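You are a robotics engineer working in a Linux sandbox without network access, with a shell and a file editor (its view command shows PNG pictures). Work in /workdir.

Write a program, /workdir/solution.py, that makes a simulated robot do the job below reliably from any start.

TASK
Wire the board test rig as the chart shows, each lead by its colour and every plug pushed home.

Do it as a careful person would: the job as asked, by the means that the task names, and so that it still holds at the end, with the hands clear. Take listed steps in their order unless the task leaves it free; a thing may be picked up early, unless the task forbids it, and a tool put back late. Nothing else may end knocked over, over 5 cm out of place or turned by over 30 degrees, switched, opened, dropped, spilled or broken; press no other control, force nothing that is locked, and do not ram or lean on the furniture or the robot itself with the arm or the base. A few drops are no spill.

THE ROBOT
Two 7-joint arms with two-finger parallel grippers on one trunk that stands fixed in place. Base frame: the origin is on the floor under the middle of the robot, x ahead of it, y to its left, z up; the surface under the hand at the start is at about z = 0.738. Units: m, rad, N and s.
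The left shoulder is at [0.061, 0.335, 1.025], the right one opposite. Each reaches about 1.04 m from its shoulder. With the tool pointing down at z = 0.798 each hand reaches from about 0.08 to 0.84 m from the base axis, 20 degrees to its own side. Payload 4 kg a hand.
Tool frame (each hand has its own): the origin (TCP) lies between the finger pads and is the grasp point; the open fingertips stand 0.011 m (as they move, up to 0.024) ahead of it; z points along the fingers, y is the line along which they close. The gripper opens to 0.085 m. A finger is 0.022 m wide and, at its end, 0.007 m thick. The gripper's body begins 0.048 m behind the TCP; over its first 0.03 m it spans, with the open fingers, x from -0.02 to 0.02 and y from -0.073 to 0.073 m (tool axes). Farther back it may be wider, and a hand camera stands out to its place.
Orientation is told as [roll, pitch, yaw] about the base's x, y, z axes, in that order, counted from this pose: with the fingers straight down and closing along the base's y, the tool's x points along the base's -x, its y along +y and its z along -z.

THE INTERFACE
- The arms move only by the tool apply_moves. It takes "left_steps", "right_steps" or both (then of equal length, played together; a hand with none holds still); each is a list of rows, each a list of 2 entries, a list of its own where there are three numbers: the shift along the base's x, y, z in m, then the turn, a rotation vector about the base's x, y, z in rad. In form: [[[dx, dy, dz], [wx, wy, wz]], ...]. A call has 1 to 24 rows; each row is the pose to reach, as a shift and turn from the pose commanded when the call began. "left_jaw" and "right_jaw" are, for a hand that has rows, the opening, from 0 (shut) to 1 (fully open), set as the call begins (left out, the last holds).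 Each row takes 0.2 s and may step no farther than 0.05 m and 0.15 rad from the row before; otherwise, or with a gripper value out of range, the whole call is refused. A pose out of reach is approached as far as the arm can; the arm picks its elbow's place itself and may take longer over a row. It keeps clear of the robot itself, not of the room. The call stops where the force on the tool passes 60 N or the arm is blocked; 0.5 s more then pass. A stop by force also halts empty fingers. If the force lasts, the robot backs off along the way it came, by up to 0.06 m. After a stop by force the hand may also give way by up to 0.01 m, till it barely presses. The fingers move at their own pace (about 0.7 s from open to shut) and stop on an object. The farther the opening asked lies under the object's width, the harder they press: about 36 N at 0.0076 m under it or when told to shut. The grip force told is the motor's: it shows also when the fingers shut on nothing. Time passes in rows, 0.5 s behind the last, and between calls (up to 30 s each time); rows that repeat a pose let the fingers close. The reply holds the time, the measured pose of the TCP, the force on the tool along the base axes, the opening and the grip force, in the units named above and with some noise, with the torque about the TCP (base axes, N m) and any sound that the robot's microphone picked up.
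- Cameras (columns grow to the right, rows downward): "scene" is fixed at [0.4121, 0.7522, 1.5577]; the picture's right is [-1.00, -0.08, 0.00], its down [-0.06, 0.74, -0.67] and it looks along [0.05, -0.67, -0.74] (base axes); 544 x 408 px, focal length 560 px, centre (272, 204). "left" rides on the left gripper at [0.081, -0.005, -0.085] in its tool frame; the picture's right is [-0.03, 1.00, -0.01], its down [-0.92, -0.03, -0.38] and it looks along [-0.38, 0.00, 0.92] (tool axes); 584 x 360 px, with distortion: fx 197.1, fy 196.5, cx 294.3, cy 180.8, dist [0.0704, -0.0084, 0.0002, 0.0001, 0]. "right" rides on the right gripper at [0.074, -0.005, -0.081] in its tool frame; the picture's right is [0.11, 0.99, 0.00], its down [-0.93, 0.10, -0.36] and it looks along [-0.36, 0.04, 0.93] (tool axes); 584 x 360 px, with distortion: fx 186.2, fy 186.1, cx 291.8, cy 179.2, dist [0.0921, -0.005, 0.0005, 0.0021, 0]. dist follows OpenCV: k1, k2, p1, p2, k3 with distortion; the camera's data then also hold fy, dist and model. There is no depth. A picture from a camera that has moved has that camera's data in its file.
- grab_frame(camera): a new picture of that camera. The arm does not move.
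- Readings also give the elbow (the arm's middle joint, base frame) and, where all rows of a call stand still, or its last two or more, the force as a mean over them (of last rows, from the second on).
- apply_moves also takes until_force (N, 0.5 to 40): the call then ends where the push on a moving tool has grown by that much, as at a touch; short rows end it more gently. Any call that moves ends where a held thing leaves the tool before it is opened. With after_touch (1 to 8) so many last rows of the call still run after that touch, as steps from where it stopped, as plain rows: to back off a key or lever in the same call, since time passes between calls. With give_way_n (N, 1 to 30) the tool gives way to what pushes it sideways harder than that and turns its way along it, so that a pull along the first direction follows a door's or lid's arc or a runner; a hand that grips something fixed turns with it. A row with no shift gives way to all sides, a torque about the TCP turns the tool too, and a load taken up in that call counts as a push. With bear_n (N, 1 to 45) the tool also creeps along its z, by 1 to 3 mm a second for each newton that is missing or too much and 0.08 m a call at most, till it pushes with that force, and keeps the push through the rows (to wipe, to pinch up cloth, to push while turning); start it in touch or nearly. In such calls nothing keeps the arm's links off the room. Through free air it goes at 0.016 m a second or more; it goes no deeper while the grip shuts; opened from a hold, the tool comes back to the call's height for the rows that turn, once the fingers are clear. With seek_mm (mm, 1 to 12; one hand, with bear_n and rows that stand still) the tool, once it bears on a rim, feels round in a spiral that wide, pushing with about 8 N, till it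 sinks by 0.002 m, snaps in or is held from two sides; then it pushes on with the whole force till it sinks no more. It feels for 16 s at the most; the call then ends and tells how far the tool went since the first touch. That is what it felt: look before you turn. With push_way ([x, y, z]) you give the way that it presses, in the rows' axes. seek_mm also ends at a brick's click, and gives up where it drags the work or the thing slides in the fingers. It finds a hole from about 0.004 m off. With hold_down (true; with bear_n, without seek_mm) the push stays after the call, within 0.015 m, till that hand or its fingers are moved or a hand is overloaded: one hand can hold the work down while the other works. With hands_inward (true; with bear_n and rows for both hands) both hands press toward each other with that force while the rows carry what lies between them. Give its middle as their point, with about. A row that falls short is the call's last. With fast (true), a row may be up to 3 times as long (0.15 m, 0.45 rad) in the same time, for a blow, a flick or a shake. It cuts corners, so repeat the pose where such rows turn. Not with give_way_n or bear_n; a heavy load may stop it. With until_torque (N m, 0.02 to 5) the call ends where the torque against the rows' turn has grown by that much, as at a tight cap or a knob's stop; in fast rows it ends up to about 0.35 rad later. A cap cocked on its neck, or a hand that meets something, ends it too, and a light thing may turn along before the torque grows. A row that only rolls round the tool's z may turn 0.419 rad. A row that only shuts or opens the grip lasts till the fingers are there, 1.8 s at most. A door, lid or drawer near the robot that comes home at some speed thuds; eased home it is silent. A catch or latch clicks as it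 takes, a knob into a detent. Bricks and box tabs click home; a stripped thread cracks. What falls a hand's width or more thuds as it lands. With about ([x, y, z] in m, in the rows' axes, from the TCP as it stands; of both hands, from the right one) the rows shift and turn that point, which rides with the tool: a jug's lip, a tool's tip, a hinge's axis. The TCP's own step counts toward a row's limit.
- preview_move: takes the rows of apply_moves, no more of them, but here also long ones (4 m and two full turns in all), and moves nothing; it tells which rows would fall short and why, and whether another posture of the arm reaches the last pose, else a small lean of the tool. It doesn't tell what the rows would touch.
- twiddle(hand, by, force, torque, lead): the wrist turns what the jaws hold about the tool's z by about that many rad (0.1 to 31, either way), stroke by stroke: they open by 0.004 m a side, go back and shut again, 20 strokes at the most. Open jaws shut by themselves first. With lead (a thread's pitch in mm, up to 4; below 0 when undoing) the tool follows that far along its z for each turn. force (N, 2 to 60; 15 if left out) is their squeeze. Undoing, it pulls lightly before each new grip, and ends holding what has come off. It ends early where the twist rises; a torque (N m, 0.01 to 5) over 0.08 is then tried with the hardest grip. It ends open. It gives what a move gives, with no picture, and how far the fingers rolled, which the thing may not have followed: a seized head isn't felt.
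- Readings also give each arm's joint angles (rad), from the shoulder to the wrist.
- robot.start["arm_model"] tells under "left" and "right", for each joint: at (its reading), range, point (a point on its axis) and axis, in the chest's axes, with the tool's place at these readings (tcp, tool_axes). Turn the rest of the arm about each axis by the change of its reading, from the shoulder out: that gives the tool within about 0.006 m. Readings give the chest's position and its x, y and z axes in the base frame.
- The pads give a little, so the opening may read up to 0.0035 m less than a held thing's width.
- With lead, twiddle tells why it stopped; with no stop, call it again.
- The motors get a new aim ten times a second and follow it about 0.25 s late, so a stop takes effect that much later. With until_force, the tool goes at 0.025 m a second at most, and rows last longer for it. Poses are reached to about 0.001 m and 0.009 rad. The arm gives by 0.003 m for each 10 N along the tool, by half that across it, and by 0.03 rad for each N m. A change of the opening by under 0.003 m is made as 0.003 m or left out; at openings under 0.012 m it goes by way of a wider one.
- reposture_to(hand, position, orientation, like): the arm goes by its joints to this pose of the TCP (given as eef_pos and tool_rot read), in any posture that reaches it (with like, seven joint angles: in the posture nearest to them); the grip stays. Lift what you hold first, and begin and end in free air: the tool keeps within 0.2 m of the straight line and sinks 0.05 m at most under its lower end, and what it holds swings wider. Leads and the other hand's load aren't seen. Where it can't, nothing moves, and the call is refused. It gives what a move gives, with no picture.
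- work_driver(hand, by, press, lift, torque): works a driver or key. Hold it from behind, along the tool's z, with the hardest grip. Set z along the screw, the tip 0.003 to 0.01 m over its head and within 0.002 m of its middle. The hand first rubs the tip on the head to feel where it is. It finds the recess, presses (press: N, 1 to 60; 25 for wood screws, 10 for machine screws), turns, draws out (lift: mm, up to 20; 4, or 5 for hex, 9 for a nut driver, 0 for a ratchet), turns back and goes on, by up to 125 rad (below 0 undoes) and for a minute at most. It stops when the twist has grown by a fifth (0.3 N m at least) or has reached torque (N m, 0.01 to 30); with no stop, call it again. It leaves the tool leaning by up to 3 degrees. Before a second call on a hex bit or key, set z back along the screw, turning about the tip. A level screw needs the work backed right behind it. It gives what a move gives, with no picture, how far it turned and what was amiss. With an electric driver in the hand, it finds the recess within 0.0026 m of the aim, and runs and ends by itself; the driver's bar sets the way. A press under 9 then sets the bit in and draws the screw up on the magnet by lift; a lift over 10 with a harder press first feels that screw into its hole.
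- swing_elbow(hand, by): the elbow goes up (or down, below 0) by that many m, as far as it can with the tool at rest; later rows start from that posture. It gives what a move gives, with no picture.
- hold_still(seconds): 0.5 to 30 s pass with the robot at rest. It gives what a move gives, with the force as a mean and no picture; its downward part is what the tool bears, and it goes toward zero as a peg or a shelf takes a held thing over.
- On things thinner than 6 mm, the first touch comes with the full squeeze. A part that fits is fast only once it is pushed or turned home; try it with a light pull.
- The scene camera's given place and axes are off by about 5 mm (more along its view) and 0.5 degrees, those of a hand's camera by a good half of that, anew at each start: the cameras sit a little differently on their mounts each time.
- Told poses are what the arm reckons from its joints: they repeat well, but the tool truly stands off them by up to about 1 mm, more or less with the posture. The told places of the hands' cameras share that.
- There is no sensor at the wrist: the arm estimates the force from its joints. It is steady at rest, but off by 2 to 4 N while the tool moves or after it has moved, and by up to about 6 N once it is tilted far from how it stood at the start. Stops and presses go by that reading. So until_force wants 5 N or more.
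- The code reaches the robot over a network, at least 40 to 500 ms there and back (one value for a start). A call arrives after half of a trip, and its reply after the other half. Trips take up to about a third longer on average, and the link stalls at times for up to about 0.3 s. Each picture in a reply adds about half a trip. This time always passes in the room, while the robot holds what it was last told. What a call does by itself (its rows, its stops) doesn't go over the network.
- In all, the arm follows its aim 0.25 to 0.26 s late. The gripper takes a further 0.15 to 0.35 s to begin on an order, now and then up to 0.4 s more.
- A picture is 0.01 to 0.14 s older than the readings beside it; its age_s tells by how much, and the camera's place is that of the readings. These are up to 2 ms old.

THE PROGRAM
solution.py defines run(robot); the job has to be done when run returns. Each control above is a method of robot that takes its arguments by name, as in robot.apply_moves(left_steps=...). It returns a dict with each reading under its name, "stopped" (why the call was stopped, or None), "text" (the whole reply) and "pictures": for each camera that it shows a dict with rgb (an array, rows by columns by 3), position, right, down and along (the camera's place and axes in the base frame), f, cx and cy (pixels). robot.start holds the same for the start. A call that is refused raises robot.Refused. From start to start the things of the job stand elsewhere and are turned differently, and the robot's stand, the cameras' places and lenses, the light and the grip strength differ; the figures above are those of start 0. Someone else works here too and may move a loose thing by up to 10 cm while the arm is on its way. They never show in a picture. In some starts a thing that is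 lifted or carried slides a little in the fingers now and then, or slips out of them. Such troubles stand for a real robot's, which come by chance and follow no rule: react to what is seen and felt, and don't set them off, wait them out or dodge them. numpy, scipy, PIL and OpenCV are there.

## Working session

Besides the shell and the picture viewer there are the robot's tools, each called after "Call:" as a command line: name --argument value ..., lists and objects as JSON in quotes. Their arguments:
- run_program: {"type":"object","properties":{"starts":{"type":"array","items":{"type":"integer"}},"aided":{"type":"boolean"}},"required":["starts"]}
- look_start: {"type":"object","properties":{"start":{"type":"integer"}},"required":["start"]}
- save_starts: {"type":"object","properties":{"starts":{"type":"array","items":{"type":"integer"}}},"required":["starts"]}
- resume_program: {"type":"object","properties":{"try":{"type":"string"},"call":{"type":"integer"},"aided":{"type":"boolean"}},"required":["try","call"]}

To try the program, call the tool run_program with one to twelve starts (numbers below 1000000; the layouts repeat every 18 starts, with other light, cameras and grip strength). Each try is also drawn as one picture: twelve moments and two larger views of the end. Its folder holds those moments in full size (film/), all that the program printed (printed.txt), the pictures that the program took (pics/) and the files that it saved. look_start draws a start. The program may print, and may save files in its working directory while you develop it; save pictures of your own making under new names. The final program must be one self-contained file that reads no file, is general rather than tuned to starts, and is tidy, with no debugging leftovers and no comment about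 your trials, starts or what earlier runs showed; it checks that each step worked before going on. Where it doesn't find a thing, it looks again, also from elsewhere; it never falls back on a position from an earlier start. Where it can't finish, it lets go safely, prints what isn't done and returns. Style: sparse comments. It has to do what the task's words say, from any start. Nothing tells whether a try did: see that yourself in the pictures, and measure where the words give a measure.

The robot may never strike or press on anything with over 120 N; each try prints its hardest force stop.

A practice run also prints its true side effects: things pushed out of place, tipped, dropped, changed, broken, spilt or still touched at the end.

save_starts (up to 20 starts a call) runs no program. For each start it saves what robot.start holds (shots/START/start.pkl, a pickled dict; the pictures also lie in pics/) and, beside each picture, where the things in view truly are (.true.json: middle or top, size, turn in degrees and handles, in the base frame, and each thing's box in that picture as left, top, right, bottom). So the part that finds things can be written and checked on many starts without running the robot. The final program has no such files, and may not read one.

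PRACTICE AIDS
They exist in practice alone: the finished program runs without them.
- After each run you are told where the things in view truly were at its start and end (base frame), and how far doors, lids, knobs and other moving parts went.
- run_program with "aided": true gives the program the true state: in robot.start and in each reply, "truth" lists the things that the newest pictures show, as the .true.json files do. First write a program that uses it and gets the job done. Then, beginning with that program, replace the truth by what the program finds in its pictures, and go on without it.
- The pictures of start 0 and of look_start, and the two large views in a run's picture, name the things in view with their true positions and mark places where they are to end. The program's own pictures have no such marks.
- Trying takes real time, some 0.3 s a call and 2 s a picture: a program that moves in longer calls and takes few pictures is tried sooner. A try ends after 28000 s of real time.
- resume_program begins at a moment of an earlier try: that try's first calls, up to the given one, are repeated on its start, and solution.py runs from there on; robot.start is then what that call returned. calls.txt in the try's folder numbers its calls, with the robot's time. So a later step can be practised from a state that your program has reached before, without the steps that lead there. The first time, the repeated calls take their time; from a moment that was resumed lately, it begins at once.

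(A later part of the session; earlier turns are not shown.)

```bash
cd /workdir && cat src/d_motion.py; sed -n 60,126p src/b_room.py
```

```text
from c_arm import *

FULL_OPENING = 0.085
FINGER_END, FINGER_HALF, OPEN_TIPS = 0.0237, 0.011, 0.012 * UP
STORED = (0.53, 0.98, 0.45)  # from where on, and how high, instruments fill the bench's far left corner
HEADROOM = (0.48, 0.72)  # from this depth on, the space over the bench is free only up to this height
SWING_ROWS = 6  # a hanging lead stays calm if the hand takes one full swing to start and to stop
GIVE = np.array([0.0002, 0.0002, 0.00055])  # m per N
# Spheres (x, y, z, radius) that cover the hand behind its fingertips, in the tool's axes.
HAND_SPHERES = np.array([
    [0, 0.018, -0.012, 0.012], [0, -0.018, -0.012, 0.012], [0, 0.035, -0.045, 0.02], [0, -0.035, -0.045, 0.02],
    [0, 0.05, -0.075, 0.022], [0, -0.05, -0.075, 0.022], [0, 0, -0.05, 0.02], [0, 0, -0.095, 0.04],
    [0, 0, -0.135, 0.045], [0, 0, -0.185, 0.047], [0, 0, -0.245, 0.05], [0, 0, -0.31, 0.06],
    [0.084, 0, -0.097, 0.024], [0.055, 0.025, -0.16, 0.028], [0.055, -0.025, -0.16, 0.028], [-0.05, 0, -0.1, 0.022]])
ARM_RADII = np.concatenate([HAND_SPHERES[:, 3], [0.05, 0.05, 0.055, 0.075, 0.07, 0.065, 0.065, 0.07]])

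Plan = namedtuple("Plan", "cost hand index path posture way")


def other(hand):
    return HANDS[1 - HANDS.index(hand)]


def aim_axes(aim):
    """Tool axes of aims given as (x, y, z, yaw, pitch, roll); with pitch over 0 the camera is uppermost."""
    aim = np.asarray(aim)
    turn = Rotation.from_euler("ZXY", aim.reshape(-1, 6)[:, [3, 5, 4]])
    return turn.as_matrix().reshape(aim.shape[:-1] + (3, 3)) @ DOWN


def angles_of(axes, near_yaw):
    yaw, roll, pitch = Rotation.from_matrix(axes @ DOWN).as_euler("ZXY")
    return near_yaw + wrap(yaw - near_yaw), pitch, roll


def aim_at(point, held, yaw, pitch=0.0, roll=0.0):
    """The aim that brings a point given in the tool's axes to a point in the room."""
    aim = np.array([*point, yaw, pitch, roll])
    return shifted(aim, -aim_axes(aim) @ held)


def shifted(aim, by):
    return np.asarray(aim) + [*by, 0, 0, 0]


def raised(aim, height):
    return shifted(aim, height * UP)


def box_distance(points, half):
    d = np.abs(points) - half
    return np.linalg.norm(np.maximum(d, 0), axis=-1) + np.minimum(d.max(-1), 0)


def spheres(points, tool):
    hand = points[:, 7, None] + HAND_SPHERES[:, :3] @ tool.transpose(0, 2, 1)
    share = np.array([0.25, 0.5, 0.75, 1])[:, None]
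    links = [points[:, a, None] + (points[:, b] - points[:, a])[:, None] * share for a, b in ((5, 3), (3, 1))]
    return np.concatenate([hand] + links, 1)


class Room:
    """What the arms keep clear of. The bench's frame lies at its near right corner, the chart's at its foot."""

    def __init__(self, rig, bench, chart):
        self.rig, self.bench, self.chart = rig, bench, chart
        self.filled, self.pale, self.rig_top = {}, None, None

    def follow_rig(self, view, least_score=0.68):
        """Takes the rig's pose from a picture if it has been moved; tells the pose that the picture shows, if any."""
        score, seen = self.rig_top.locate(view, self.rig)
        if score < least_score:
            return None
        if np.linalg.norm(seen.world(MODULE_BOX) - self.rig.world(MODULE_BOX), axis=1).max() > 0.005:
            self.rig = seen
        return seen

    def on_bench(self, points):
        """How far points are inside the edges of the bench's top."""
        local = self.bench.local(points)[..., :2]
        return np.minimum(local, [BENCH_DEPTH, BENCH_WIDTH] - local).min(-1)

    def from_board(self, points):
        return box_distance(self.rig.local(points)[..., :2], BOARD_BOX[1, :2])

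    def from_plugs(self, points):
        """How far points are from the plugs that stand in the rig."""
        gaps = [box_distance(points - self.rig.socket(name), [0, 0, 0.035]) - 0.007 for name in self.filled]
        return np.minimum.reduce([np.ones(points.shape[:-1]), *gaps])

    def distance(self, points):
        rig = self.rig
        gaps = [points[..., 2] - rig.table, box_distance(rig.local(points) + [0, 0, 0.05], [0.103, 0.173, 0.05]), self.from_plugs(points)]
        x, y, z = np.moveaxis(self.chart.local(points), -1, 0)
        face = z * np.sin(CHART_LEAN) - x * np.cos(CHART_LEAN)
        gaps.append(np.maximum.reduce([face, np.abs(y) - CHART_WIDTH / 2, z - CHART_TOP]) - 0.012)
        x, y, z = np.moveaxis(self.bench.local(points), -1, 0)
        gaps.append(y - np.interp(z, [0.3, 0.5], [0.008, 0.03]))
        gaps.append(np.maximum.reduce([STORED[0] - x, STORED[1] - y, z - STORED[2]]))
        gaps.append(np.maximum(HEADROOM[0] - x, HEADROOM[1] - z))
        gaps.append(np.hypot(points[..., 0] + 0.03, points[..., 1]) - 0.06)
        return np.minimum.reduce(gaps)


class Body:
    """The robot's two arms: where they are aimed, and how they get elsewhere."""

    def __init__(self, robot, start):
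        self.robot, self.state, self.room, self.heard = robot, start, None, ""
        self.arms = {h: Arm(start["arm_model"][h], start["chest position"]) for h in HANDS}
        self.mounts = {h: np.zeros(6) for h in HANDS}
        self.told, self.aims, self.eyes = {}, {h: np.zeros(6) for h in HANDS}, {}
        for hand in HANDS:
            self.resync(hand)
            pos, axes = self.pose(hand)
            self.eyes[hand] = (start["pictures"][hand]["position"] - pos) @ axes

    def call(self, control, **arguments):
        try:
            self.state = getattr(self.robot, control)(**arguments)
        except self.robot.Refused as refusal:
            raise Trouble("a move was refused: %s" % refusal)
        self.heard += str(self.state.get("heard") or "")

    def pose(self, hand):
        turn = Rotation.from_euler("xyz", self.state[hand + "_tool_rot"]).as_matrix()
        return np.array(self.state[hand + "_eef_pos"]), turn @ DOWN

    def joints(self, hand):
        return np.array(self.state[hand + "_joint angles"])

    def width(self, hand):
        return self.state[hand + "_width"]

    def force(self, hand):
        return np.array(self.state[hand + "_wrist_force"])

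    def span(self, hand, points):
        """How far out from this hand's shoulder points lie."""
        return np.linalg.norm((points - self.arms[hand].shoulder)[..., :2], axis=-1)

    def spare_reach(self, hand, aims):
        """How much farther out the wrist could go than it is at these aims."""
        arm = self.arms[hand]
        return arm.upper + arm.fore - np.linalg.norm(aims[..., :3] - arm.hand * aim_axes(aims)[..., 2] - arm.shoulder, axis=-1)

    def nearest(self, point):
        return min(HANDS, key=lambda hand: self.span(hand, point))

    def resync(self, hand):
        pos, axes = self.told[hand] = self.pose(hand)
        self.aims[hand] = np.array([*pos, *angles_of(axes, self.aims[hand][3])])

    def look(self, camera):
        view = View(self.robot.grab_frame(camera=camera)["pictures"][camera])
        if camera in HANDS:
            view = corrected(view, self.mounts[camera])
            view.tool, view.width = self.pose(camera), self.width(camera)
        return view

    def move(self, hand, *aims, step=0.04, jaw=None, swinging=False, **options):
        """Goes straight from aim to aim; tells whether the hand got there unstopped."""
        rows, last = [], self.aims[hand]
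        for aim in aims:
            d = np.asarray(aim) - last
            count = int(max(np.linalg.norm(d[:3]) / step, np.hypot(abs(d[3]) + abs(d[4]), d[5]) / 0.145)) + 1
            rows += [last + d * (i + 1) / count for i in range(count)]
            last = rows[-1]
        if swinging:
            rows = [self.aims[hand]] * (SWING_ROWS - 1) + rows + [last] * (SWING_ROWS - 1)
            rows = [np.mean(rows[i:i + SWING_ROWS], 0) for i in range(len(rows) - SWING_ROWS + 1)]
        if jaw is not None:
            options[hand + "_jaw"] = min(jaw / FULL_OPENING, 1.0)
        for chunk in np.array_split(rows, -(-len(rows) // 24)):
            pos, axes = self.told[hand]
            steps = [[(row[:3] - pos).tolist(), rotvec(aim_axes(row) @ axes.T).tolist()] for row in chunk]
            self.call("apply_moves", **{hand + "_steps": steps}, **options)
            self.aims[hand], self.told[hand] = chunk[-1], (chunk[-1][:3], aim_axes(chunk[-1]))
            if self.state["stopped"] or "out of reach" in self.state["text"]:
                for halted in HANDS if self.state["stopped"] else [hand]:
                    self.resync(halted)
                return False
        if len(rows) > 3 and np.linalg.norm(self.force(hand)) < 6:
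            # In free air the hand comes to rest where the robot really aims it.
            aim = self.aims[hand] = shifted(last, 0.4 * (self.pose(hand)[0] - last[:3]))
            self.told[hand] = aim[:3], aim_axes(aim)
        return True

    def travel(self, hand, *aims, **options):
        if not self.move(hand, *aims, **options):
            raise Trouble("the %s hand didn't get there: %s" % (hand, self.state["stopped"] or "out of reach"))

    def feel(self, hand, force, *aims):
        """Moves slowly; tells whether nothing held the hand back with this force."""
        return self.move(hand, *aims, step=0.045, until_force=force) or not self.state["stopped"]

    def shift(self, hand, by, **options):
        return self.move(hand, shifted(self.aims[hand], by), **options)

    def relax(self, hand):
        """Aims the hand where it is."""
        self.shift(hand, self.pose(hand)[0] - self.aims[hand][:3], step=0.005)

    def unload(self, hand):
        """Takes back what the arm has given under a push."""
        self.resync(hand)
        if np.linalg.norm(self.force(hand)) > 6:
            self.shift(hand, self.force(hand) * GIVE)
            self.resync(hand)

    def grip(self, hand, opening):
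        self.shift(hand, [0, 0, 0], jaw=opening)

    def risk(self, hand, q, rival=None):
        """A cost for each posture: small in the open, infinite where it would touch or pass a joint's end."""
        arm = self.arms[hand]
        points, hinges, tool = arm.forward(q)
        centres = spheres(points, tool)
        gaps = self.room.distance(centres) - ARM_RADII
        near_hand, near_room = gaps[:, :16].min(1), gaps[:, 16:].min(1)
        near_arm = (box_distance(centres[:, :16] - arm.shoulder, [0, 0, 0.15]) - ARM_RADII[:16]).min(1) - 0.09
        if rival is not False:
            rival = self.joints(other(hand)) if rival is None else rival
            others = spheres(*self.arms[other(hand)].forward(rival[None])[::2])[0]
            squares = (centres ** 2).sum(-1)[..., None] + (others ** 2).sum(-1) - 2 * centres @ others.T
            apart = np.sqrt(np.abs(squares)) - ARM_RADII - ARM_RADII[:, None]
            near_arm = np.minimum(near_arm, apart.min((1, 2)) - 0.015)
        # With the upper arm upright, the elbow may swing to any side.
        bend = np.abs(q[:, 1])
        near_wall = (self.room.bench.local(points[:, 3])[:, 1] - 0.1) / np.interp(bend, [0.3, 0.55], [0.1, 0.045])
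        margins = np.array([near_hand / 0.015, near_room / 0.06, near_arm / 0.04, arm.slack(q) / 0.2, q[:, 3] / 0.6,
                            bend / 0.25, near_wall, 1.7 * near_wall])
        cost = [1, 1.5, 1, 1, 1, 3 if hand == "right" else 0.5, 5, 10] @ np.maximum(1 - margins, 0)
        return np.where(margins.min(0) < 0, np.inf, cost + 0.5 * hinges[:, 3, 2] ** 4 + 0.04 * q[:, 0] ** 2)

    def simulate_leg(self, hand, q, begin, end, grace, rival):
        """As simulate, for one straight move; its first steps of grace may be risky."""
        arm, d, worst, travel = self.arms[hand], end - begin, np.zeros(len(q)), np.zeros(len(q))
        counts = np.ceil(np.maximum(np.linalg.norm(d[:, :3], axis=1) / 0.04, np.linalg.norm(d[:, 3:], axis=1) / 0.2))
        for i in range(1, int(counts.max(initial=0)) + 1):
            live = np.flatnonzero(np.isfinite(worst) & (counts >= i))
            if not len(live):
                break
            aims = begin[live] + d[live] * (i / counts[live, None])
            new, reached = arm.settle(q[live], aims[:, :3], aim_axes(aims))
            jump = np.abs(new - q[live]).max(1)
            cost = np.where(reached & (jump < 0.7), self.risk(hand, new, rival) + 4 * np.maximum(jump - 0.35, 0), np.inf)
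            worst[live] = np.maximum(worst[live], np.where(grace[live] >= i, np.minimum(cost, 3), cost))
            travel[live] += jump
            q[live] = new
        return q, worst, travel

    def simulate(self, hand, q, paths, rival=None):
        """Where the arm's joints end up along each path of aims, the worst risk on it, and their travel."""
        q, worst, travel = q.copy(), np.where(self.spare_reach(hand, paths).min(1) > -0.005, 0, np.inf), np.zeros(len(q))
        grace = 2 * (np.isinf(self.risk(hand, q, rival)) | (q[:, 3] < 0.25))
        for begin, end in zip(paths.swapaxes(0, 1), paths.swapaxes(0, 1)[1:]):
            live = np.flatnonzero(np.isfinite(worst))
            _, firsts, same = np.unique(np.hstack([q, end])[live], axis=0, return_index=True, return_inverse=True)
            some = live[firsts]
            ends, risks, travels = self.simulate_leg(hand, q[some], begin[some], end[some], (grace * (travel == 0))[some], rival)
            q[live], worst[live], travel[live] = ends[same], np.maximum(worst[live], risks[same]), travel[live] + travels[same]
        return q, worst, travel

    def sweep(self, hand, aims):
        """The places that the arm is going to pass along these aims."""
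        arm, postures = self.arms[hand], [self.joints(hand)[None]]
        for aim in np.linspace([self.aims[hand], *aims[:-1]], aims, 14, axis=1).reshape(-1, 1, 6):
            postures.append(arm.settle(postures[-1], aim[:, :3], aim_axes(aim))[0])
        return cKDTree(spheres(*arm.forward(np.concatenate(postures))[::2]).reshape(-1, 3))

    def approaches(self, hand, aim):
        """Ways from the present aim to another: straight or over the top, turning either way round."""
        now, ways = self.aims[hand], []
        turn = wrap(aim[3] - now[3])
        for yaw in (now[3] + turn, now[3] + turn - np.copysign(2 * np.pi, turn)):
            end = np.array([*aim[:3], yaw, *aim[4:]])
            far = np.linalg.norm(end[:2] - now[:2]) > 0.06 or abs(yaw - now[3]) > 0.6
            height = self.room.rig.top + 0.13 if far else 0
            ways.append([now] + [raised(a, max(height - a[2], 0)) for a in (now, end)] + [end])
        return np.array(ways)

    def ease(self, hand, aim):
        """The least risk of any posture at this aim, the other arm left aside."""
        return self.risk(hand, self.arms[hand].inverse(aim[:3], aim_axes(aim)), False).min(initial=np.inf)

    def plan(self, hand, paths, costs, rival=None, posture_cost=lambda postures: 0):
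        """Ranks the ways to take up and follow one of the paths, if need be in another posture."""
        arm, now = self.arms[hand], self.joints(hand)
        paths = np.array(paths, float)
        firsts, which = np.unique(paths[:, 0], axis=0, return_inverse=True)

        def ranked(starts):
            options = [(i, *start) for k, *start in starts if np.isfinite(start[2]) for i in np.flatnonzero(which == k)]
            if not options:
                return []
            index, postures, ways, efforts = zip(*options)
            _, risks, travels = self.simulate(hand, np.array(postures), paths[list(index)], rival)
            totals = np.take(costs, index) + efforts + risks + 0.05 * travels + posture_cost(postures)
            return [Plan(totals[i], hand, index[i], paths[index[i]], postures[i], ways[i])
                    for i in np.argsort(totals) if np.isfinite(totals[i])]

        ways = np.concatenate([self.approaches(hand, aim) for aim in firsts])
        ends, risks, travels = self.simulate(hand, np.tile(now, (len(ways), 1)), ways)
        plans = ranked([(i // 2, ends[i], ways[i], 0.5 * risks[i] + 0.08 * travels[i]) for i in range(len(ways))])
        if not (plans and plans[0].cost < min(costs) + 1.4):
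            postures = [arm.inverse(aim[:3], aim_axes(aim)) for aim in firsts]
            plans += ranked([(k, q, None, 0.9 + 0.5 * risk + 0.2 * np.abs(q - now).max())
                             for k, some in enumerate(postures) for q, risk in zip(some, self.risk(hand, some))])
        return plans

    def joint_route(self, hand, goal):
        """Postures to pass on the way to another, such that the hand stays high and clear."""
        arm, now = self.arms[hand], self.joints(hand)
        ends = arm.forward(np.array([now, goal]))[0][:, 7]
        rng = np.random.default_rng(0)
        vias = (now + goal) / 2 + rng.normal(size=(150, 7)) * np.linspace(0, 1, 150)[:, None] * [1, 0.6, 1, 0.6, 1, 1, 0.5]
        share = np.linspace(0, 1, 13)[1:, None, None]
        q = np.concatenate([now + (vias - now) * share, vias + (goal - vias) * share])
        flat = q.reshape(-1, 7)
        points = arm.forward(flat)[0]
        from_ends = np.linalg.norm(points[:, 7, None] - ends, axis=-1)
        floor = np.minimum((ends[:, 2] - 0.012 + 0.5 * from_ends).min(1), self.room.rig.top + 0.12)
        wide = (points[:, 7, 2] < floor) | (points[:, 7, 0] < 0.2) | (np.abs(points[:, 5:, 1]).max(1) > 0.65)
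        risks = np.where(wide, np.inf, self.risk(hand, flat)).reshape(q.shape[:2]).max(0)
        totals = risks + 0.3 * (np.abs(vias - now).max(1) + np.abs(goal - vias).max(1)) + np.linspace(0, 0.3, 150)
        best = totals.argmin()
        if not np.isfinite(totals[best]):
            return None
        track = np.concatenate([ends[:1], points[:, 7].reshape(len(q), -1, 3)[:, best]])
        stops = [0]
        while stops[-1] < len(q):
            a = stops[-1]
            b = len(q) if best == 0 or a >= len(share) else len(share)
            while b > a + 1 and (np.linalg.norm(track[a:b + 1] - np.linspace(track[a], track[b], b + 1 - a), axis=1).max() > 0.12
                                 or track[a:b + 1, 2].min() < min(track[a, 2], track[b, 2]) - 0.03):
                b -= 1
            stops.append(b)
        return q[np.array(stops[1:]) - 1, best]

    def take_up(self, plan, jaw):
        """Brings the arm to a plan's first aim in the plan's posture."""
        hand, aim = plan.hand, plan.path[0]
        if plan.way is not None:
            self.travel(hand, *plan.way[1:], jaw=jaw)
        else:
            route = self.joint_route(hand, plan.posture)
            if route is None:
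                return False
            self.grip(hand, jaw)
            points, _, tools = self.arms[hand].forward(route)
            points[-1, 7], tools[-1] = aim[:3], aim_axes(aim)
            for q, pos, axes in zip(route, points[:, 7], tools):
                self.call("reposture_to", hand=hand, position=pos.tolist(), like=q.tolist(),
                          orientation=Rotation.from_matrix(axes @ DOWN).as_euler("xyz").tolist())
                self.resync(hand)
                if self.state["stopped"]:
                    raise Trouble("the %s arm was stopped on its way" % hand)
        self.aims[hand], self.told[hand] = aim.copy(), (aim[:3], aim_axes(aim))
        return True

    def start_best(self, plans, jaw=None):
        by_posture = {}
        for plan in sorted(plans, key=lambda plan: plan.cost):
            by_posture.setdefault(tuple(plan.posture), plan)
        for plan in list(by_posture.values())[:60]:
            if self.take_up(plan, jaw):
                return plan
        raise Trouble("no arm can get there")

    def go(self, hand, aims, costs, jaw=None):
        """Goes to the best of several aims."""
        return self.start_best(self.plan(hand, np.array(aims)[:, None], costs), jaw)

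    def choose(self, hand, paths, costs, rival=None):
        """The index of the best path that goes on from the present aim and posture."""
        paths = np.array([[self.aims[hand], *path] for path in paths])
        _, risks, travels = self.simulate(hand, np.tile(self.joints(hand), (len(paths), 1)), paths, rival)
        totals = costs + risks + 0.05 * travels
        if not np.isfinite(totals.min()):
            raise Trouble("the %s arm finds no clear way on" % hand)
        return totals.argmin()

    def look_at(self, hand, point, distance, yaws, pitches, slant=0.38):
        """A picture of a point, seen at a slant to the tool's z; earlier yaws and pitches (degrees) are liked better."""
        target = self.eyes[hand] + distance * rot_y(-slant) @ UP
        aims = [aim_at(point, target, *np.radians([yaw, pitch])) for yaw in yaws for pitch in pitches]
        self.go(hand, aims, [0.25 * (i + j) for i in range(len(yaws)) for j in range(len(pitches))], jaw=0.02)
        return self.look(hand)
            for axis in (0, 1):
                jump = np.sqrt((np.roll(colour, 1, axis) - np.roll(colour, -1, axis)) ** 2 @ np.float32([1, 4, 4]))
                looks[axis] += seen & np.isfinite(jump)
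                for end, inward in enumerate((-3, 3)):
                    edges[axis, end] += np.nan_to_num(np.clip(jump - 0.06, 0, 0.2) * seen * np.roll(wooden, inward, axis))
        edges /= looks
        rows, columns = edges[0].cumsum(2), edges[1].cumsum(1)
        rows, columns = rows[:, :, width:] - rows[:, :, :-width], columns[:, depth:] - columns[:, :-depth]
        score = rows[0, :-depth] + 0.5 * rows[1, depth:] + columns[0, :, :-width] + columns[1, :, width:]
        at = np.unravel_index(score.argmax(), score.shape)
        if score[at] > best[0]:
            best = (score[at], Frame(*grid[at], yaw))
    if best[1] is None:
        raise Trouble("the bench's edges don't show")
    return best[1]


def chart_dots():
    """Where the chart marks the banana sockets, in the frame at the middle of its foot."""
    up, left = (np.array([SOCKETS[name][0] for name in BANANA_SOCKETS]) / 1000 * CHART_SCALE + CHART_MIDDLE).T
    return np.column_stack([up * np.sin(CHART_LEAN), left, up * np.cos(CHART_LEAN)])


def find_chart(views, rig, bench):
    """The chart's frame, from the pattern of its dots."""
    images = []
    for view in views:
        paper = np.log(view.rgb.min(-1) + np.float32(12))
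        blobs = cv2.GaussianBlur(paper, (0, 0), 6) - cv2.GaussianBlur(paper, (0, 0), 2)
        images.append(np.clip(blobs, 0, 0.4) * view.past_fingers(view.all_rays()))

    def score(places, yaw):
        points = places.reshape(-1, 1, 3) + chart_dots() @ rot_z(yaw).T
        return np.sqrt(sum(np.multiply(*view.sample(points, image)) for view, image in zip(views, images))).mean(1)

    places = plane_grid(rig.world([0, 0, -RIG_HEIGHT]) + 0.22 * bench.axes[:, 0], 0.14, 0.25, 0.005, bench.yaw).reshape(-1, 3)
    yaws = bench.yaw + np.radians(np.arange(-30, 31, 2.0))
    scores = np.array([score(places, yaw) for yaw in yaws])
    turn, at = np.unravel_index(scores.argmax(), scores.shape)
    start = np.array([*places[at, :2], yaws[turn]])
    x, y, yaw = minimize(lambda p: -score(np.array([*p[:2], rig.table]), p[2])[0], start, method="Nelder-Mead", options={
        "initial_simplex": start + np.vstack([np.zeros(3), np.diag([0.003, 0.003, 0.02])])}).x
    return Frame(x, y, rig.table, yaw)


def read_chart(views, chart):
    """The two sockets of each lead, or None where the chart can't be made out."""
    dots = chart.world(chart_dots())
    ring = np.array([[np.sin(CHART_LEAN) * np.sin(a), np.cos(a), np.cos(CHART_LEAN) * np.sin(a)]
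                     for a in np.linspace(0, 2 * np.pi, 16, endpoint=False)]) @ chart.axes.T
    total, count = 0, 0
    for view in views:
        ink, paper = [view.sample(dots[:, None] + radius * ring) for radius in (0.003, 0.013)]
        seen = paper[1].all(1) & view.past_fingers(dots[:, None] + 0.013 * ring - view.pos).all(1)
        total += seen[:, None] * (log_colour(ink[0].mean(1)) - log_colour(np.percentile(paper[0], 70, axis=1)))
        count += seen[:, None]
    if not np.all(count):
        return None
    inks = np.repeat(log_colour(list(INKS.values())) - log_colour([195] * 3), 2, 0)
    tints = total / np.maximum(np.linalg.norm(total, axis=1, keepdims=True), 0.4 * count)
    matches = tints @ inks.T / np.linalg.norm(inks, axis=1)
    order = linear_sum_assignment(-matches.T)[1]
    if matches[order, range(len(order))].min() < 0.8:
        return None
    wiring = {colour: [BANANA_SOCKETS[i] for i in pair] for colour, pair in zip(INKS, order.reshape(-1, 2))}
    # Barrel and USB plugs fit only one pair of sockets each.
    return {**wiring, "grey": ["DC OUT", "DC IN"], "white": ["FLASHER USB", "JIG USB"]}
```

```bash
cd /workdir && cat src/f_survey.py; sed -n 1,123p src/a_geom.py | grep -n "class View" ; sed -n '/^class View/,/^def /p' src/a_geom.py; cat rp.py; cat exp/res.py; ls runs/061_start408/pics | head; cat runs/061_start408/pics/$(ls runs/061_start408/pics | grep json | sed -n 20p)
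```

```text
from e_plugs import *

CAMERAS = ("scene", *HANDS)
SIDES = {"left": 1, "right": -1}
GIVING_YAW = {"left": 1.5 * np.pi, "right": 0.5 * np.pi}


def park(body, hand, busy, sweep=None):
    """Takes an arm up and away from where the other one is going to reach, and out of its sweep."""
    now, height = body.aims[hand], body.room.rig.top + 0.22
    lane = np.linspace(body.arms[other(hand)].shoulder[:2], busy[:2], 12)

    def crowding(postures):
        centres = spheres(*body.arms[hand].forward(np.array(postures))[::2])
        gaps = np.linalg.norm(centres[..., None, :2] - lane, axis=-1).min(-1) - ARM_RADII
        swept = 0 if sweep is None else np.maximum(0.125 + ARM_RADII - sweep.query(centres)[0], 0).max(1)
        return 12 * np.maximum(0.31 - gaps[:, :16].min(1), 0) + 30 * np.maximum(0.19 - gaps.min(1), 0) + 120 * swept

    if crowding([body.joints(hand)])[0] > 0.25 or now[2] < height - 0.08:
        places = [now[:2]] + [[x, SIDES[hand] * y] for x in (0.2, 0.28, 0.38, 0.5, 0.62) for y in (0.24, 0.32, 0.4, 0.48, 0.56)]
        aims = np.array([[[*place, height, yaw, 0, 0]] for place in places for yaw in (now[3], GIVING_YAW[hand])])
        body.start_best(body.plan(hand, aims, np.zeros(len(aims)), posture_cost=crowding))


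def settle_rig(rig, views):
    """The rig's pose and the cameras' mounts from the rings in (hand, view) pairs, and the views that show them."""
    guesses = [rig] + [guess for score, guess in (spot_rig(view) for _, view in views[2::3]) if score > 0.6]
    rig = max(guesses, key=lambda guess: sum(len(find_rings(view, guess, 0.016)) for _, view in views[1::2]))
    mounts = {hand: np.zeros(6) for hand in HANDS}
    for reach in (0.016, 0.004):
        shots = [(hand, view, find_rings(corrected(view, mounts[hand]), rig, reach)) for hand, view in views]
        shots = [shot for shot in shots if len(shot[2]) >= 4]
        if any(sum(shot[0] == hand for shot in shots) < 2 for hand in HANDS):
            raise Trouble("the rig's sockets don't show")
        rig, mounts, _ = adjust(rig, shots)
    return rig, mounts, [corrected(view, mounts[hand]) for hand, view, _ in shots]


def sight_rig(body):
    """The rig's rough pose; the hands go up and apart if they hide it."""
    for x, y, z in ((0.4, 0.25, 1.1), (0.3, 0.2, 1.12), (0.5, 0.3, 1.14), (0.5, 0.2, 1.1)):
        score, rig = max((spot_rig(body.look(camera)) for camera in CAMERAS), key=lambda found: found[0])
        if score > 0.7:
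            return rig
        for hand in sorted(HANDS, key=lambda hand: SIDES[hand] * body.aims[hand][1]):
            body.travel(hand, [x, SIDES[hand] * y, z, body.aims[hand][3], 0, 0])
    raise Trouble("the rig isn't in sight")


def measure_room(body, rig):
    """Measures rig and bench, and calibrates the hands' cameras on the rig."""
    body.mounts = {hand: np.zeros(6) for hand in HANDS}
    wall = min(-0.48, body.state["right_elbow"][1] - 0.12, body.aims["right"][1] - 0.13)
    room = body.room = Room(rig, Frame(0, wall, rig.table, 0), Frame(*rig.centre[:2] + [0.13, 0], rig.table, 0))
    views, around = [], [(hand, body.look(hand)) for hand in HANDS]
    for hand in sorted(HANDS, key=lambda hand: abs(body.aims[hand][1] - rig.centre[1])):
        park(body, other(hand), rig.centre)
        around.append((other(hand), body.look(other(hand))))
        for distance, yaws, pitches in ((0.25, [0, 20, 40], [-25, -10]), (0.22, [85, 60, 110], [15, 0, -15]),
                                        (0.2, [175, 150, 200], [25, 35]), (0.32, [175, 150, 200], [35, 45])):
            try:
                views.append((hand, body.look_at(hand, rig.centre, distance, yaws, pitches)))
            except Trouble as trouble:
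                print("Skipping a view of the rig: %s." % trouble)
    room.rig, body.mounts, clear = settle_rig(rig, views)
    room.pale, room.rig_top = pale_tint(clear, room.rig), RigTop(clear, room.rig)
    room.bench = find_bench([corrected(view, body.mounts[hand]) for hand, view in around + views], room.rig)


def consult_chart(body):
    room, views = body.room, []
    hand = min(HANDS, key=lambda hand: abs(body.aims[hand][1] - room.rig.centre[1]))
    for offset, distance in (((0.15, -0.05, -0.03), 0.27), ((0.18, -0.08, 0.03), 0.3), ((0.1, 0, -0.03), 0.3),
                             ((0.2, 0.02, 0.06), 0.3), ((0.08, -0.12, -0.03), 0.25)):
        views.append(body.look_at(hand, room.rig.centre + room.bench.axes @ offset, distance, [180, 160, 200], [60, 50]))
        chart = find_chart(views, room.rig, room.bench)
        wiring = read_chart(views, chart)
        if wiring:
            room.chart = chart
            return wiring
    raise Trouble("the chart can't be read")


def survey(body):
    """Gets to know the room; tells the two sockets of each lead."""
    for _ in range(3):
        try:
            measure_room(body, sight_rig(body))
            return consult_chart(body)
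        except Trouble as trouble:
            print("Looking again, as %s." % trouble)
    return None
65:class View:
class View:
    """A picture with its camera's pose and lens."""

    def __init__(self, data):
        self.rgb = np.ascontiguousarray(data["rgb"])
        self.pos = np.array(data["position"], float)
        u, _, vt = np.linalg.svd(np.column_stack([data["right"], data["down"], data["along"]]))
        self.axes = u @ vt
        self.f = np.array([data["f"], data.get("fy", data["f"])], float)
        self.c = np.array([data["cx"], data["cy"]], float)
        self.dist = np.array(data.get("dist", np.zeros(5)), float)
        self.tool, self.width = None, None

    def project(self, points):
        q = (np.asarray(points, float) - self.pos) @ self.axes
        z = np.maximum(q[..., 2], 1e-4)
        x, y = q[..., 0] / z, q[..., 1] / z
        r2 = np.minimum(x * x + y * y, 3.2)
        k1, k2, p1, p2, k3 = self.dist
        gain = 1 + r2 * (k1 + r2 * (k2 + r2 * k3))
        u = x * gain + 2 * p1 * x * y + p2 * (r2 + 2 * x * x)
        v = y * gain + p1 * (r2 + 2 * y * y) + 2 * p2 * x * y
        return np.stack([u, v], -1) * self.f + self.c

    def rays(self, pixels):
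        pixels = np.asarray(pixels, float)
        matrix = np.array([[self.f[0], 0, self.c[0]], [0, self.f[1], self.c[1]], [0, 0, 1]])
        flat = cv2.undistortPointsIter(pixels.reshape(-1, 1, 2), matrix, self.dist, None, None,
                                       (cv2.TERM_CRITERIA_COUNT, 20, 0))[:, 0]
        rays = np.column_stack([flat, np.ones(len(flat))]) @ self.axes.T
        rays /= np.linalg.norm(rays, axis=1, keepdims=True)
        return rays.reshape(pixels.shape[:-1] + (3,))

    def all_rays(self):
        h, w = self.rgb.shape[:2]
        coarse = np.stack(np.meshgrid(*[(np.arange(n // 4) + 0.5) * n / (n // 4) - 0.5 for n in (w, h)]), -1)
        return cv2.resize(self.rays(coarse), (w, h))

    def past_fingers(self, rays):
        """Which rays the camera's own gripper lets by."""
        if self.tool is None:
            return np.ones(rays.shape[:-1], bool)
        eye, rays = (self.pos - self.tool[0]) @ self.tool[1], rays @ self.tool[1]
        front, back = [eye + rays * ((x - eye[0]) / np.minimum(rays[..., :1], -1e-6)) for x in (0.012, -0.012)]
        end = 0.027 - 1.75 * self.width ** 2
        inside = np.abs(back[..., 1]) < np.minimum(self.width / 2 - 0.003, 0.065 + front[..., 2])
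        outside = np.abs(front[..., 1]) > self.width / 2 + 0.014 + 0.55 * (end - front[..., 2])
        return (front[..., 2] > end) | (inside | outside) & (front[..., 2] > -0.04)

    def on_plane(self, rays, z):
        return self.pos + rays * ((z - self.pos[2]) / np.minimum(rays[..., 2:], -1e-6))

    def sample(self, points, image=None):
        """The picture's values at a grid of points in the room, and where it shows them."""
        image = self.rgb if image is None else image
        uv = np.clip(self.project(points), -9, 9999).astype(np.float32)
        h, w = image.shape[:2]
        seen = (uv[..., 0] >= 0) & (uv[..., 0] <= w - 1) & (uv[..., 1] >= 0) & (uv[..., 1] <= h - 1)
        return cv2.remap(image, uv, None, cv2.INTER_LINEAR, borderMode=cv2.BORDER_REPLICATE), seen
# replay helper: at(run,n) -> Body in the state after call n
from mock import *
import collections
def at(run,n):
    room,V,d=load(run); k=int(run.split('start')[1]); b=Body(None,start(k%18)[0])
    log=open(f'runs/{run}/log.txt').read()
    for name,kw,r,st in d['calls'][:n]:
        if 'clock' in r:
            b.state=r
            for h in HANDS: b.resync(h)
    b.room=room; room.filled=dict([v for v in V if v.n<=n][-1].filled); b.mounts=d['mounts']; return b,V,d
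def whys(b,hand,paths,q0=None,rival=None):
    C=collections.Counter()
    for p in paths:
        p=np.array([b.aims[hand],*p] if q0 is None else p); q=(b.joints(hand) if q0 is None else q0)[None]; w=None
        for k,(a,c) in enumerate(zip(p,p[1:])):
            for aim in np.linspace(a,c,16):
                q,ok=b.arms[hand].settle(q,aim[None,:3],aim_axes(aim[None])); w=why(b,hand,q[0],rival) or (None if ok[0] else 'reach')
                if w: break
            if w: break
        C[k,w]+=1
    return dict(C)
def whyat(b,hand,aim): return dict(collections.Counter(why(b,hand,q) for q in b.arms[hand].inverse(aim[:3],aim_axes(aim))))
# resume harness: rebuilds Body/Room from a spy.pkl
import pickle
def resumed(robot,run,n):
    d=pickle.load(open(f'/workdir/runs/{run}/spy.pkl','rb')); k=int(run.split('start')[1])
    st=pickle.load(open(f'/workdir/shots/{k%18}/start.pkl','rb')); b=Body(robot,st); b.state=robot.start; b.mounts=d['mounts']; V=[]
    for x in d['views']:
        v=object.__new__(View); v.__dict__.update(x); v.rgb=cv2.imdecode(x['rgb'],1); V.append(v)
    for h in HANDS:
        b.aims[h][3]=GIVING_YAW[h]; b.resync(h); v=[v for v in V if v.camera==h][-1]; b.eyes[h]=(v.pos-v.tool[0])@v.tool[1]
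    rig=Rig(*[v for v in V if v.tag!='survey' and v.rig][0].rig)
    cl=[corrected(v,d['mounts'][v.camera]) for v in V if v.tag=='survey' and v.camera!='scene'][:-1]
    cl=[v for v in cl if len(find_rings(v,rig,0.004))>=4 and v.width<0.03]
    last=[v for v in V if v.n>=n][0]
    room=b.room=Room(Rig(*last.rig),Frame(*d['room'][1]),Frame(*d['room'][2])); room.filled=dict(last.filled); b.heard='snap'*len(room.filled)
    room.pale,room.rig_top=pale_tint(cl,rig),RigTop(cl,rig)
    return b
000_left.json
000_left.png
000_right.json
000_right.png
000_scene.json
000_scene.png
001_scene.json
001_scene.png
002_left.json
002_left.png
{"position": [0.501, -0.092, 1.0848], "right": [-0.1006, -0.9949, 0.0073], "down": [-0.8986, 0.0877, -0.43], "along": [0.4271, -0.0498, -0.9029], "f": 175.1, "cx": 293.1, "cy": 178.6, "fy": 175.0, "dist": [0.1, -0.0087, 0.0006, -0.0007, 0], "model": "radial", "age_s": 0.05}
```

```bash
cd /workdir && sed -n 330,519p src/g_hands.py; cat runs/061_start401/printed.txt; ls runs/*/spy.pkl | wc -l; ls runs/*/spy.pkl | sed 's/runs.//;s/_start/:/;s/.spy.pkl//' | tr '\n' ' ' | tail -c 1200
```

```text
    def hand_over(self, socket, slack, spot=None, anchor=None):
        """The other hand takes the plug from behind, so that it can push along it."""
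        body, giver, taker = self.body, self.hold.hand, other(self.hold.hand)
        plans, holds = self.hold_out(socket, slack, spot, anchor)
        plan = body.start_best(plans, jaw=0.044)
        self.check_hold(self.hold)
        aside, above, behind, at = plan.path[:4]
        body.travel(taker, above, (above + 3 * behind) / 4, behind, (behind + at) / 2, at, step=0.02)
        body.grip(taker, 0)
        try:
            self.check_hold(holds[plan.index])
        except Trouble:
            body.grip(taker, 0.044)
            body.travel(taker, behind, above, aside, step=0.02)
            raise
        body.grip(giver, 0.03)
        self.hold = holds[plan.index]
        body.move(giver, withdrawn(body.aims[giver]), step=0.025)
        self.check_hold(self.hold)
        park(body, giver, max(plan.path, key=lambda aim: SIDES[giver] * aim[1])[:3], body.sweep(taker, plan.path[4:]))

    def hover(self, socket, slack):
        """Brings the plug over its socket; tells the aim at which it will be home."""
        body, hold, rig = self.body, self.hold, None
        for height in (0.03, 0.1, 0.03, 0.14, 0.06):
            if rig is not self.room.rig:
                rig = self.room.rig
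                costs, paths = zip(*self.deliveries(hold, body.aims[hold.hand][3], socket, slack))
                *path, home = paths[body.choose(hold.hand, paths, np.array(costs))]
            body.travel(hold.hand, *path, raised(home, hold.kind.pin + height))
            view, path = body.look(hold.hand), []
            ring, score = find_ring(view, rig, socket, 0.006)
            seen = self.room.follow_rig(view, 0.76 if score > 0.65 else 0.68)
            if rig is self.room.rig and (score > 0.65 or seen):
                return shifted(home, (ring if score > 0.65 else seen.socket(socket)) - rig.socket(socket))
        raise Trouble(socket + " doesn't show")

    def insert(self, socket, slack):
        body, hold, home = self.body, self.hold, self.hover(socket, slack)
        hand, mouth, seated = hold.hand, raised(home, hold.kind.pin + 0.0005), self.count_seated()
        self.seated[socket] = hold.kind, home[3], slack
        seeks = (1.5, 3.5, 5) if hold.kind in USB_KINDS else (4, 6, 8)
        for stir, seek, force in zip((0, 0.016, 0.02), seeks, (28, 34, 40)):
            body.travel(hand, raised(mouth, 0.004), step=0.01)
            self.check_hold(hold)
            if stir:  # the pin pushes aside any cord that lies in the way
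                spiral = [shifted(mouth, min(turn / 6, 1) * stir * rot_z(turn)[:, 0]) for turn in np.linspace(0, 12.5, 20)]
                body.travel(hand, *spiral, raised(mouth, 0.002))
            if self.push_home(home, {"bear_n": force, "seek_mm": seek}, FIRM_PUSH, wary=hold.kind == BANANA and not stir):
                return
            depth = home[2] - body.aims[hand][2]
            out = raised(body.aims[hand], depth + hold.kind.pin + 0.0125)
            if self.count_seated() > seated and not self.pull_out(out):
                return
            body.move(hand, out, step=0.004)
            body.resync(hand)
            if depth > 0.0088:
                raise Trouble("the plug has given way in the fingers")
        raise Trouble("the plug didn't go into " + socket)

    def push_home(self, home, *pushes, wary=False):
        """Pushes in these ways and tells whether the plug snapped home; if wary, gives up where a cord may be under it."""
        body, hand, seated = self.body, self.hold.hand, self.count_seated()
        for options in pushes:
            body.move(hand, *[body.aims[hand]] * 7, push_way=[0, 0, -1], **options)
            sunk = -body.state.get("the %s tool went since the first touch" % hand, [0, 0, 0])[2]
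            short, snapped = body.pose(hand)[0][2] - home[2], self.count_seated() > seated
            on_rim = sunk < 0.0005 and short > self.hold.kind.pin - 0.001
            on_cord = 0 < short < 1.4 * CORD.width and not (snapped and np.abs(sunk - BEARINGS).min() < 0.0015)
            slipped = "left the tool" in str(body.state["stopped"]) or body.width(hand) < self.hold.kind.width / 2
            body.unload(hand)
            if wary and on_cord and "seek_mm" in options:
                return False
            if self.count_seated() > seated or on_rim or slipped:
                break
        return self.count_seated() > seated

    def pull_out(self, out):
        """Pulls a seated plug up to this aim, rocking it if it holds; tells whether it came."""
        hand, seated, twist = self.hold.hand, self.count_seated(), 0.1 * (self.hold.kind not in USB_KINDS)
        rocking = [out + [*0.002 * rot_z(turn)[:, 0], twist * np.sin(turn), 0, 0] for turn in range(20)]
        for aims in ([out] * 10, [*rocking, out]):
            self.body.move(hand, *aims, step=0.003)
            if self.count_seated() < seated:
                return True
        self.body.relax(hand)
        return False

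    def count_seated(self):
        """Each plug snaps as it goes home and pops as it comes out."""
        return self.body.heard.count("snap") - self.body.heard.count("pop")

    def regrip(self, socket, onward=()):
        """Grips a plug where it was seated; tells the aims there and at further (height, tilt) pairs, or None if it is gone."""
        body, (kind, yaw, _), goal = self.body, self.seated[socket], self.room.rig.socket(socket)
        hand, colour, paths, costs = body.nearest(goal), self.room.filled.pop(socket), [], []
        options = [(held_lengthwise(hand, kind, lean), turn) for lean in LEANS for turn in self.socket_yaws(kind, yaw)]
        for hold, turn in options:
            aims = [aim_at(goal + height * UP, hold.nose, turn, hold.lean + tilt) for height, tilt in ((0, 0), *onward)]
            aside = 0.02 * rot_z(turn)[:, 0]
            paths.append([shifted(aims[0], aside + 0.12 * UP), shifted(aims[0], aside), *aims])
            costs.append(0.5 * abs(turn - yaw) + 2 * hold.lean + 200 * max(0.02 - self.room.from_plugs(goal + aside), 0))
        try:
            park(body, other(hand), goal)
            # The fingers come down shut beside the plug, so that no other cord gets between them.
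            plan = body.start_best(body.plan(hand, paths, costs), jaw=0)
            seen = self.room.follow_rig(body.look(hand)) or self.room.rig
            beside, *aims = [shifted(aim, seen.socket(socket) - goal) for aim in plan.path[1:]]
            body.move(hand, beside, until_force=15)
            body.grip(hand, kind.width + 0.011)
            body.move(hand, aims[0], until_force=15)
            body.grip(hand, 0)
        finally:
            self.room.filled[socket] = colour
        if abs(body.width(hand) - kind.width - 0.001) > 0.0025:
            return self.let_go(hand)
        self.hold = options[plan.index][0]
        return aims

    def unplug(self, socket, force):
        """Pulls a plug out again and lifts its lead clear; plugs it back in if the lead holds against this force."""
        body, aims = self.body, self.regrip(socket, [(0.03, 0), (HANG - 0.05, 0.5)])
        if aims is None:
            raise Trouble("the plug in %s can't be gripped" % socket)
        (home, out, high), hand = aims, self.hold.hand
        if self.pull_out(out):
            colour = self.room.filled.pop(socket)
            if self.pull(force, high):
                return
            body.move(hand, out, raised(home, self.hold.kind.pin + 0.0045), step=0.012)
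            if self.push_home(home, {"bear_n": 30, "seek_mm": 4}, FIRM_PUSH):
                self.room.filled[socket] = colour
        self.leave_plug(socket)
        raise Trouble("it doesn't come free from " + socket)

    def overhead(self, hand, height):
        """The aim straight up at this height over the rig, and back where the arm would be too short."""
        body = self.body
        aim = raised(body.aims[hand], max(self.room.rig.top + height - body.aims[hand][2], 0))
        back = unit(at_height(body.arms[hand].shoulder - aim[:3], 0))
        return shifted(aim, 1.2 * max(0.025 - body.spare_reach(hand, aim), 0) * back)

    def rise(self, hand):
        self.body.move(hand, self.overhead(hand, 0.15), step=0.025)
        self.body.resync(hand)

    def shed_cords(self, hand):
        """Rises out of the loops on the rig; steps aside where one hangs on a finger."""
        body = self.body
        for force, aside in ((7, 0.04), (9, -0.08), (12, 0.08), (15, -0.04)):
            if body.feel(hand, force, self.overhead(hand, LOOP_HEIGHT)):
                break
            body.shift(hand, aside * rot_z(body.aims[hand][3])[:, 1] - 0.015 * UP, step=0.015)
        body.resync(hand)

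    def let_go(self, hand):
        self.hold = None
        self.body.grip(hand, self.body.width(hand) + 0.012)
        self.rise(hand)

    def leave_plug(self, socket):
        """Draws the fingers sideways off a seated plug, away from its cord, and up; another way where they catch."""
        body, hand, self.hold = self.body, self.hold.hand, None
        start, slack = body.aims[hand], self.seated[socket][2]
        away = rot_z(start[3])[:, 0] * -np.copysign(0.02, rot_z(start[3])[:, 0] @ slack)
        body.grip(hand, body.width(hand) + 0.011)
        for way in (away, -away, 1.3 * away):
            aside = shifted(start, way + 0.002 * UP)
            body.move(hand, start, aside, raised(aside, 0.008), step=0.008)
            if body.feel(hand, 7, raised(aside, 0.07)):
                break
            body.move(hand, aside, step=0.012)
        self.shed_cords(hand)

    def put_down(self, lines, height):
        """Comes down from this height along one of the (cost, first place, last place) lines and lets go."""
        hold, rig = self.hold, self.room.rig
        self.rise(hold.hand)
        now, paths, costs = self.body.aims[hold.hand], [], []
        pitches = (0, -0.3) if hold.lean < 0 else (1.0, 0.7)
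        for (cost, first, last), turn, pitch in product(lines, (0, -0.7, 0.7, -1.5, 1.5, -2.3, 2.3), pitches):
            low = 0.009 + hold.kind.pin * np.cos(pitch - hold.lean)
            points = [at_height(first, rig.table + height), at_height(last, rig.table + low + 0.03), at_height(last, rig.table + low)]
            paths.append([aim_at(point, hold.nose, now[3] + turn, pitch) for point in points])
            costs.append(cost)
        high, *down = paths[self.body.choose(hold.hand, paths, np.array(costs))]
        self.body.travel(hold.hand, high, step=0.03, swinging=True)
        self.body.travel(hold.hand, *down, step=0.03)
        self.let_go(hold.hand)
Setback with the blue lead: the pull that freed it may have turned the plug in the fingers.
Setback with the green lead: the pull that freed it may have turned the plug in the fingers.
Setback with the green lead: the pull that freed it may have turned the plug in the fingers.
Setback with the black lead: the pull that freed it may have turned the plug in the fingers.
Setback with the black lead: the pull that freed it may have turned the plug in the fingers.
Setback with the black lead: the pull that freed it may have turned the plug in the fingers.
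Setback with the black lead: the pull that freed it may have turned the plug in the fingers.
Setback with the yellow lead: the pull that freed it may have turned the plug in the fingers.
Setback with the yellow lead: the left hand doesn't hold it as it should.
135
021:0 021:19 021:21 021:23 022:0 022:23 023:0 023:1 023:10 023:11 023:3 023:9 024:16 024:2 024:8 024:9 025:0 025:11 025:16 025:2 025:3 025:9 026:0 026:11 026:16 026:2 026:3 026:9 027:36 027:43 027:44 027:45 027:47 027:50 027:52 027:53 031:45 031:52 037:58 037:61 037:62 037:65 037:66 037:68 037:70 037:71 038:72 038:73 038:74 038:77 038:81 038:83 038:84 038:85 043:87 043:88 043:93 043:94 043:96 043:97 043:98 043:99 044:10 044:19 044:20 044:22 044:23 044:25 044:32 044:71 045:100 045:111 045:114 045:116 045:86 045:89 045:91 045:95 046:101 046:102 046:103 046:105 046:112 046:115 046:90 046:92 047:117 047:118 047:119 047:120 047:121 047:122 047:124 047:125 047:131 047:132 047:133 047:134 049:124 050:124 051:124 052:124 053:124 054:135 054:142 054:153 054:160 054:178 054:196 054:214 054:232 055:136 055:138 055:141 055:144 055:145 055:146 055:147 055:148 055:150 055:152 055:171 055:250 059:315 059:318 059:319 059:320 059:322 059:325 059:327 059:330 060:331 060:336 060:340 060:345 
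```

Call:
save_starts --starts '[408]'

```text
shots/408: start.pkl, pics/000_scene.true.json, pics/000_right.true.json, pics/000_left.true.json
```

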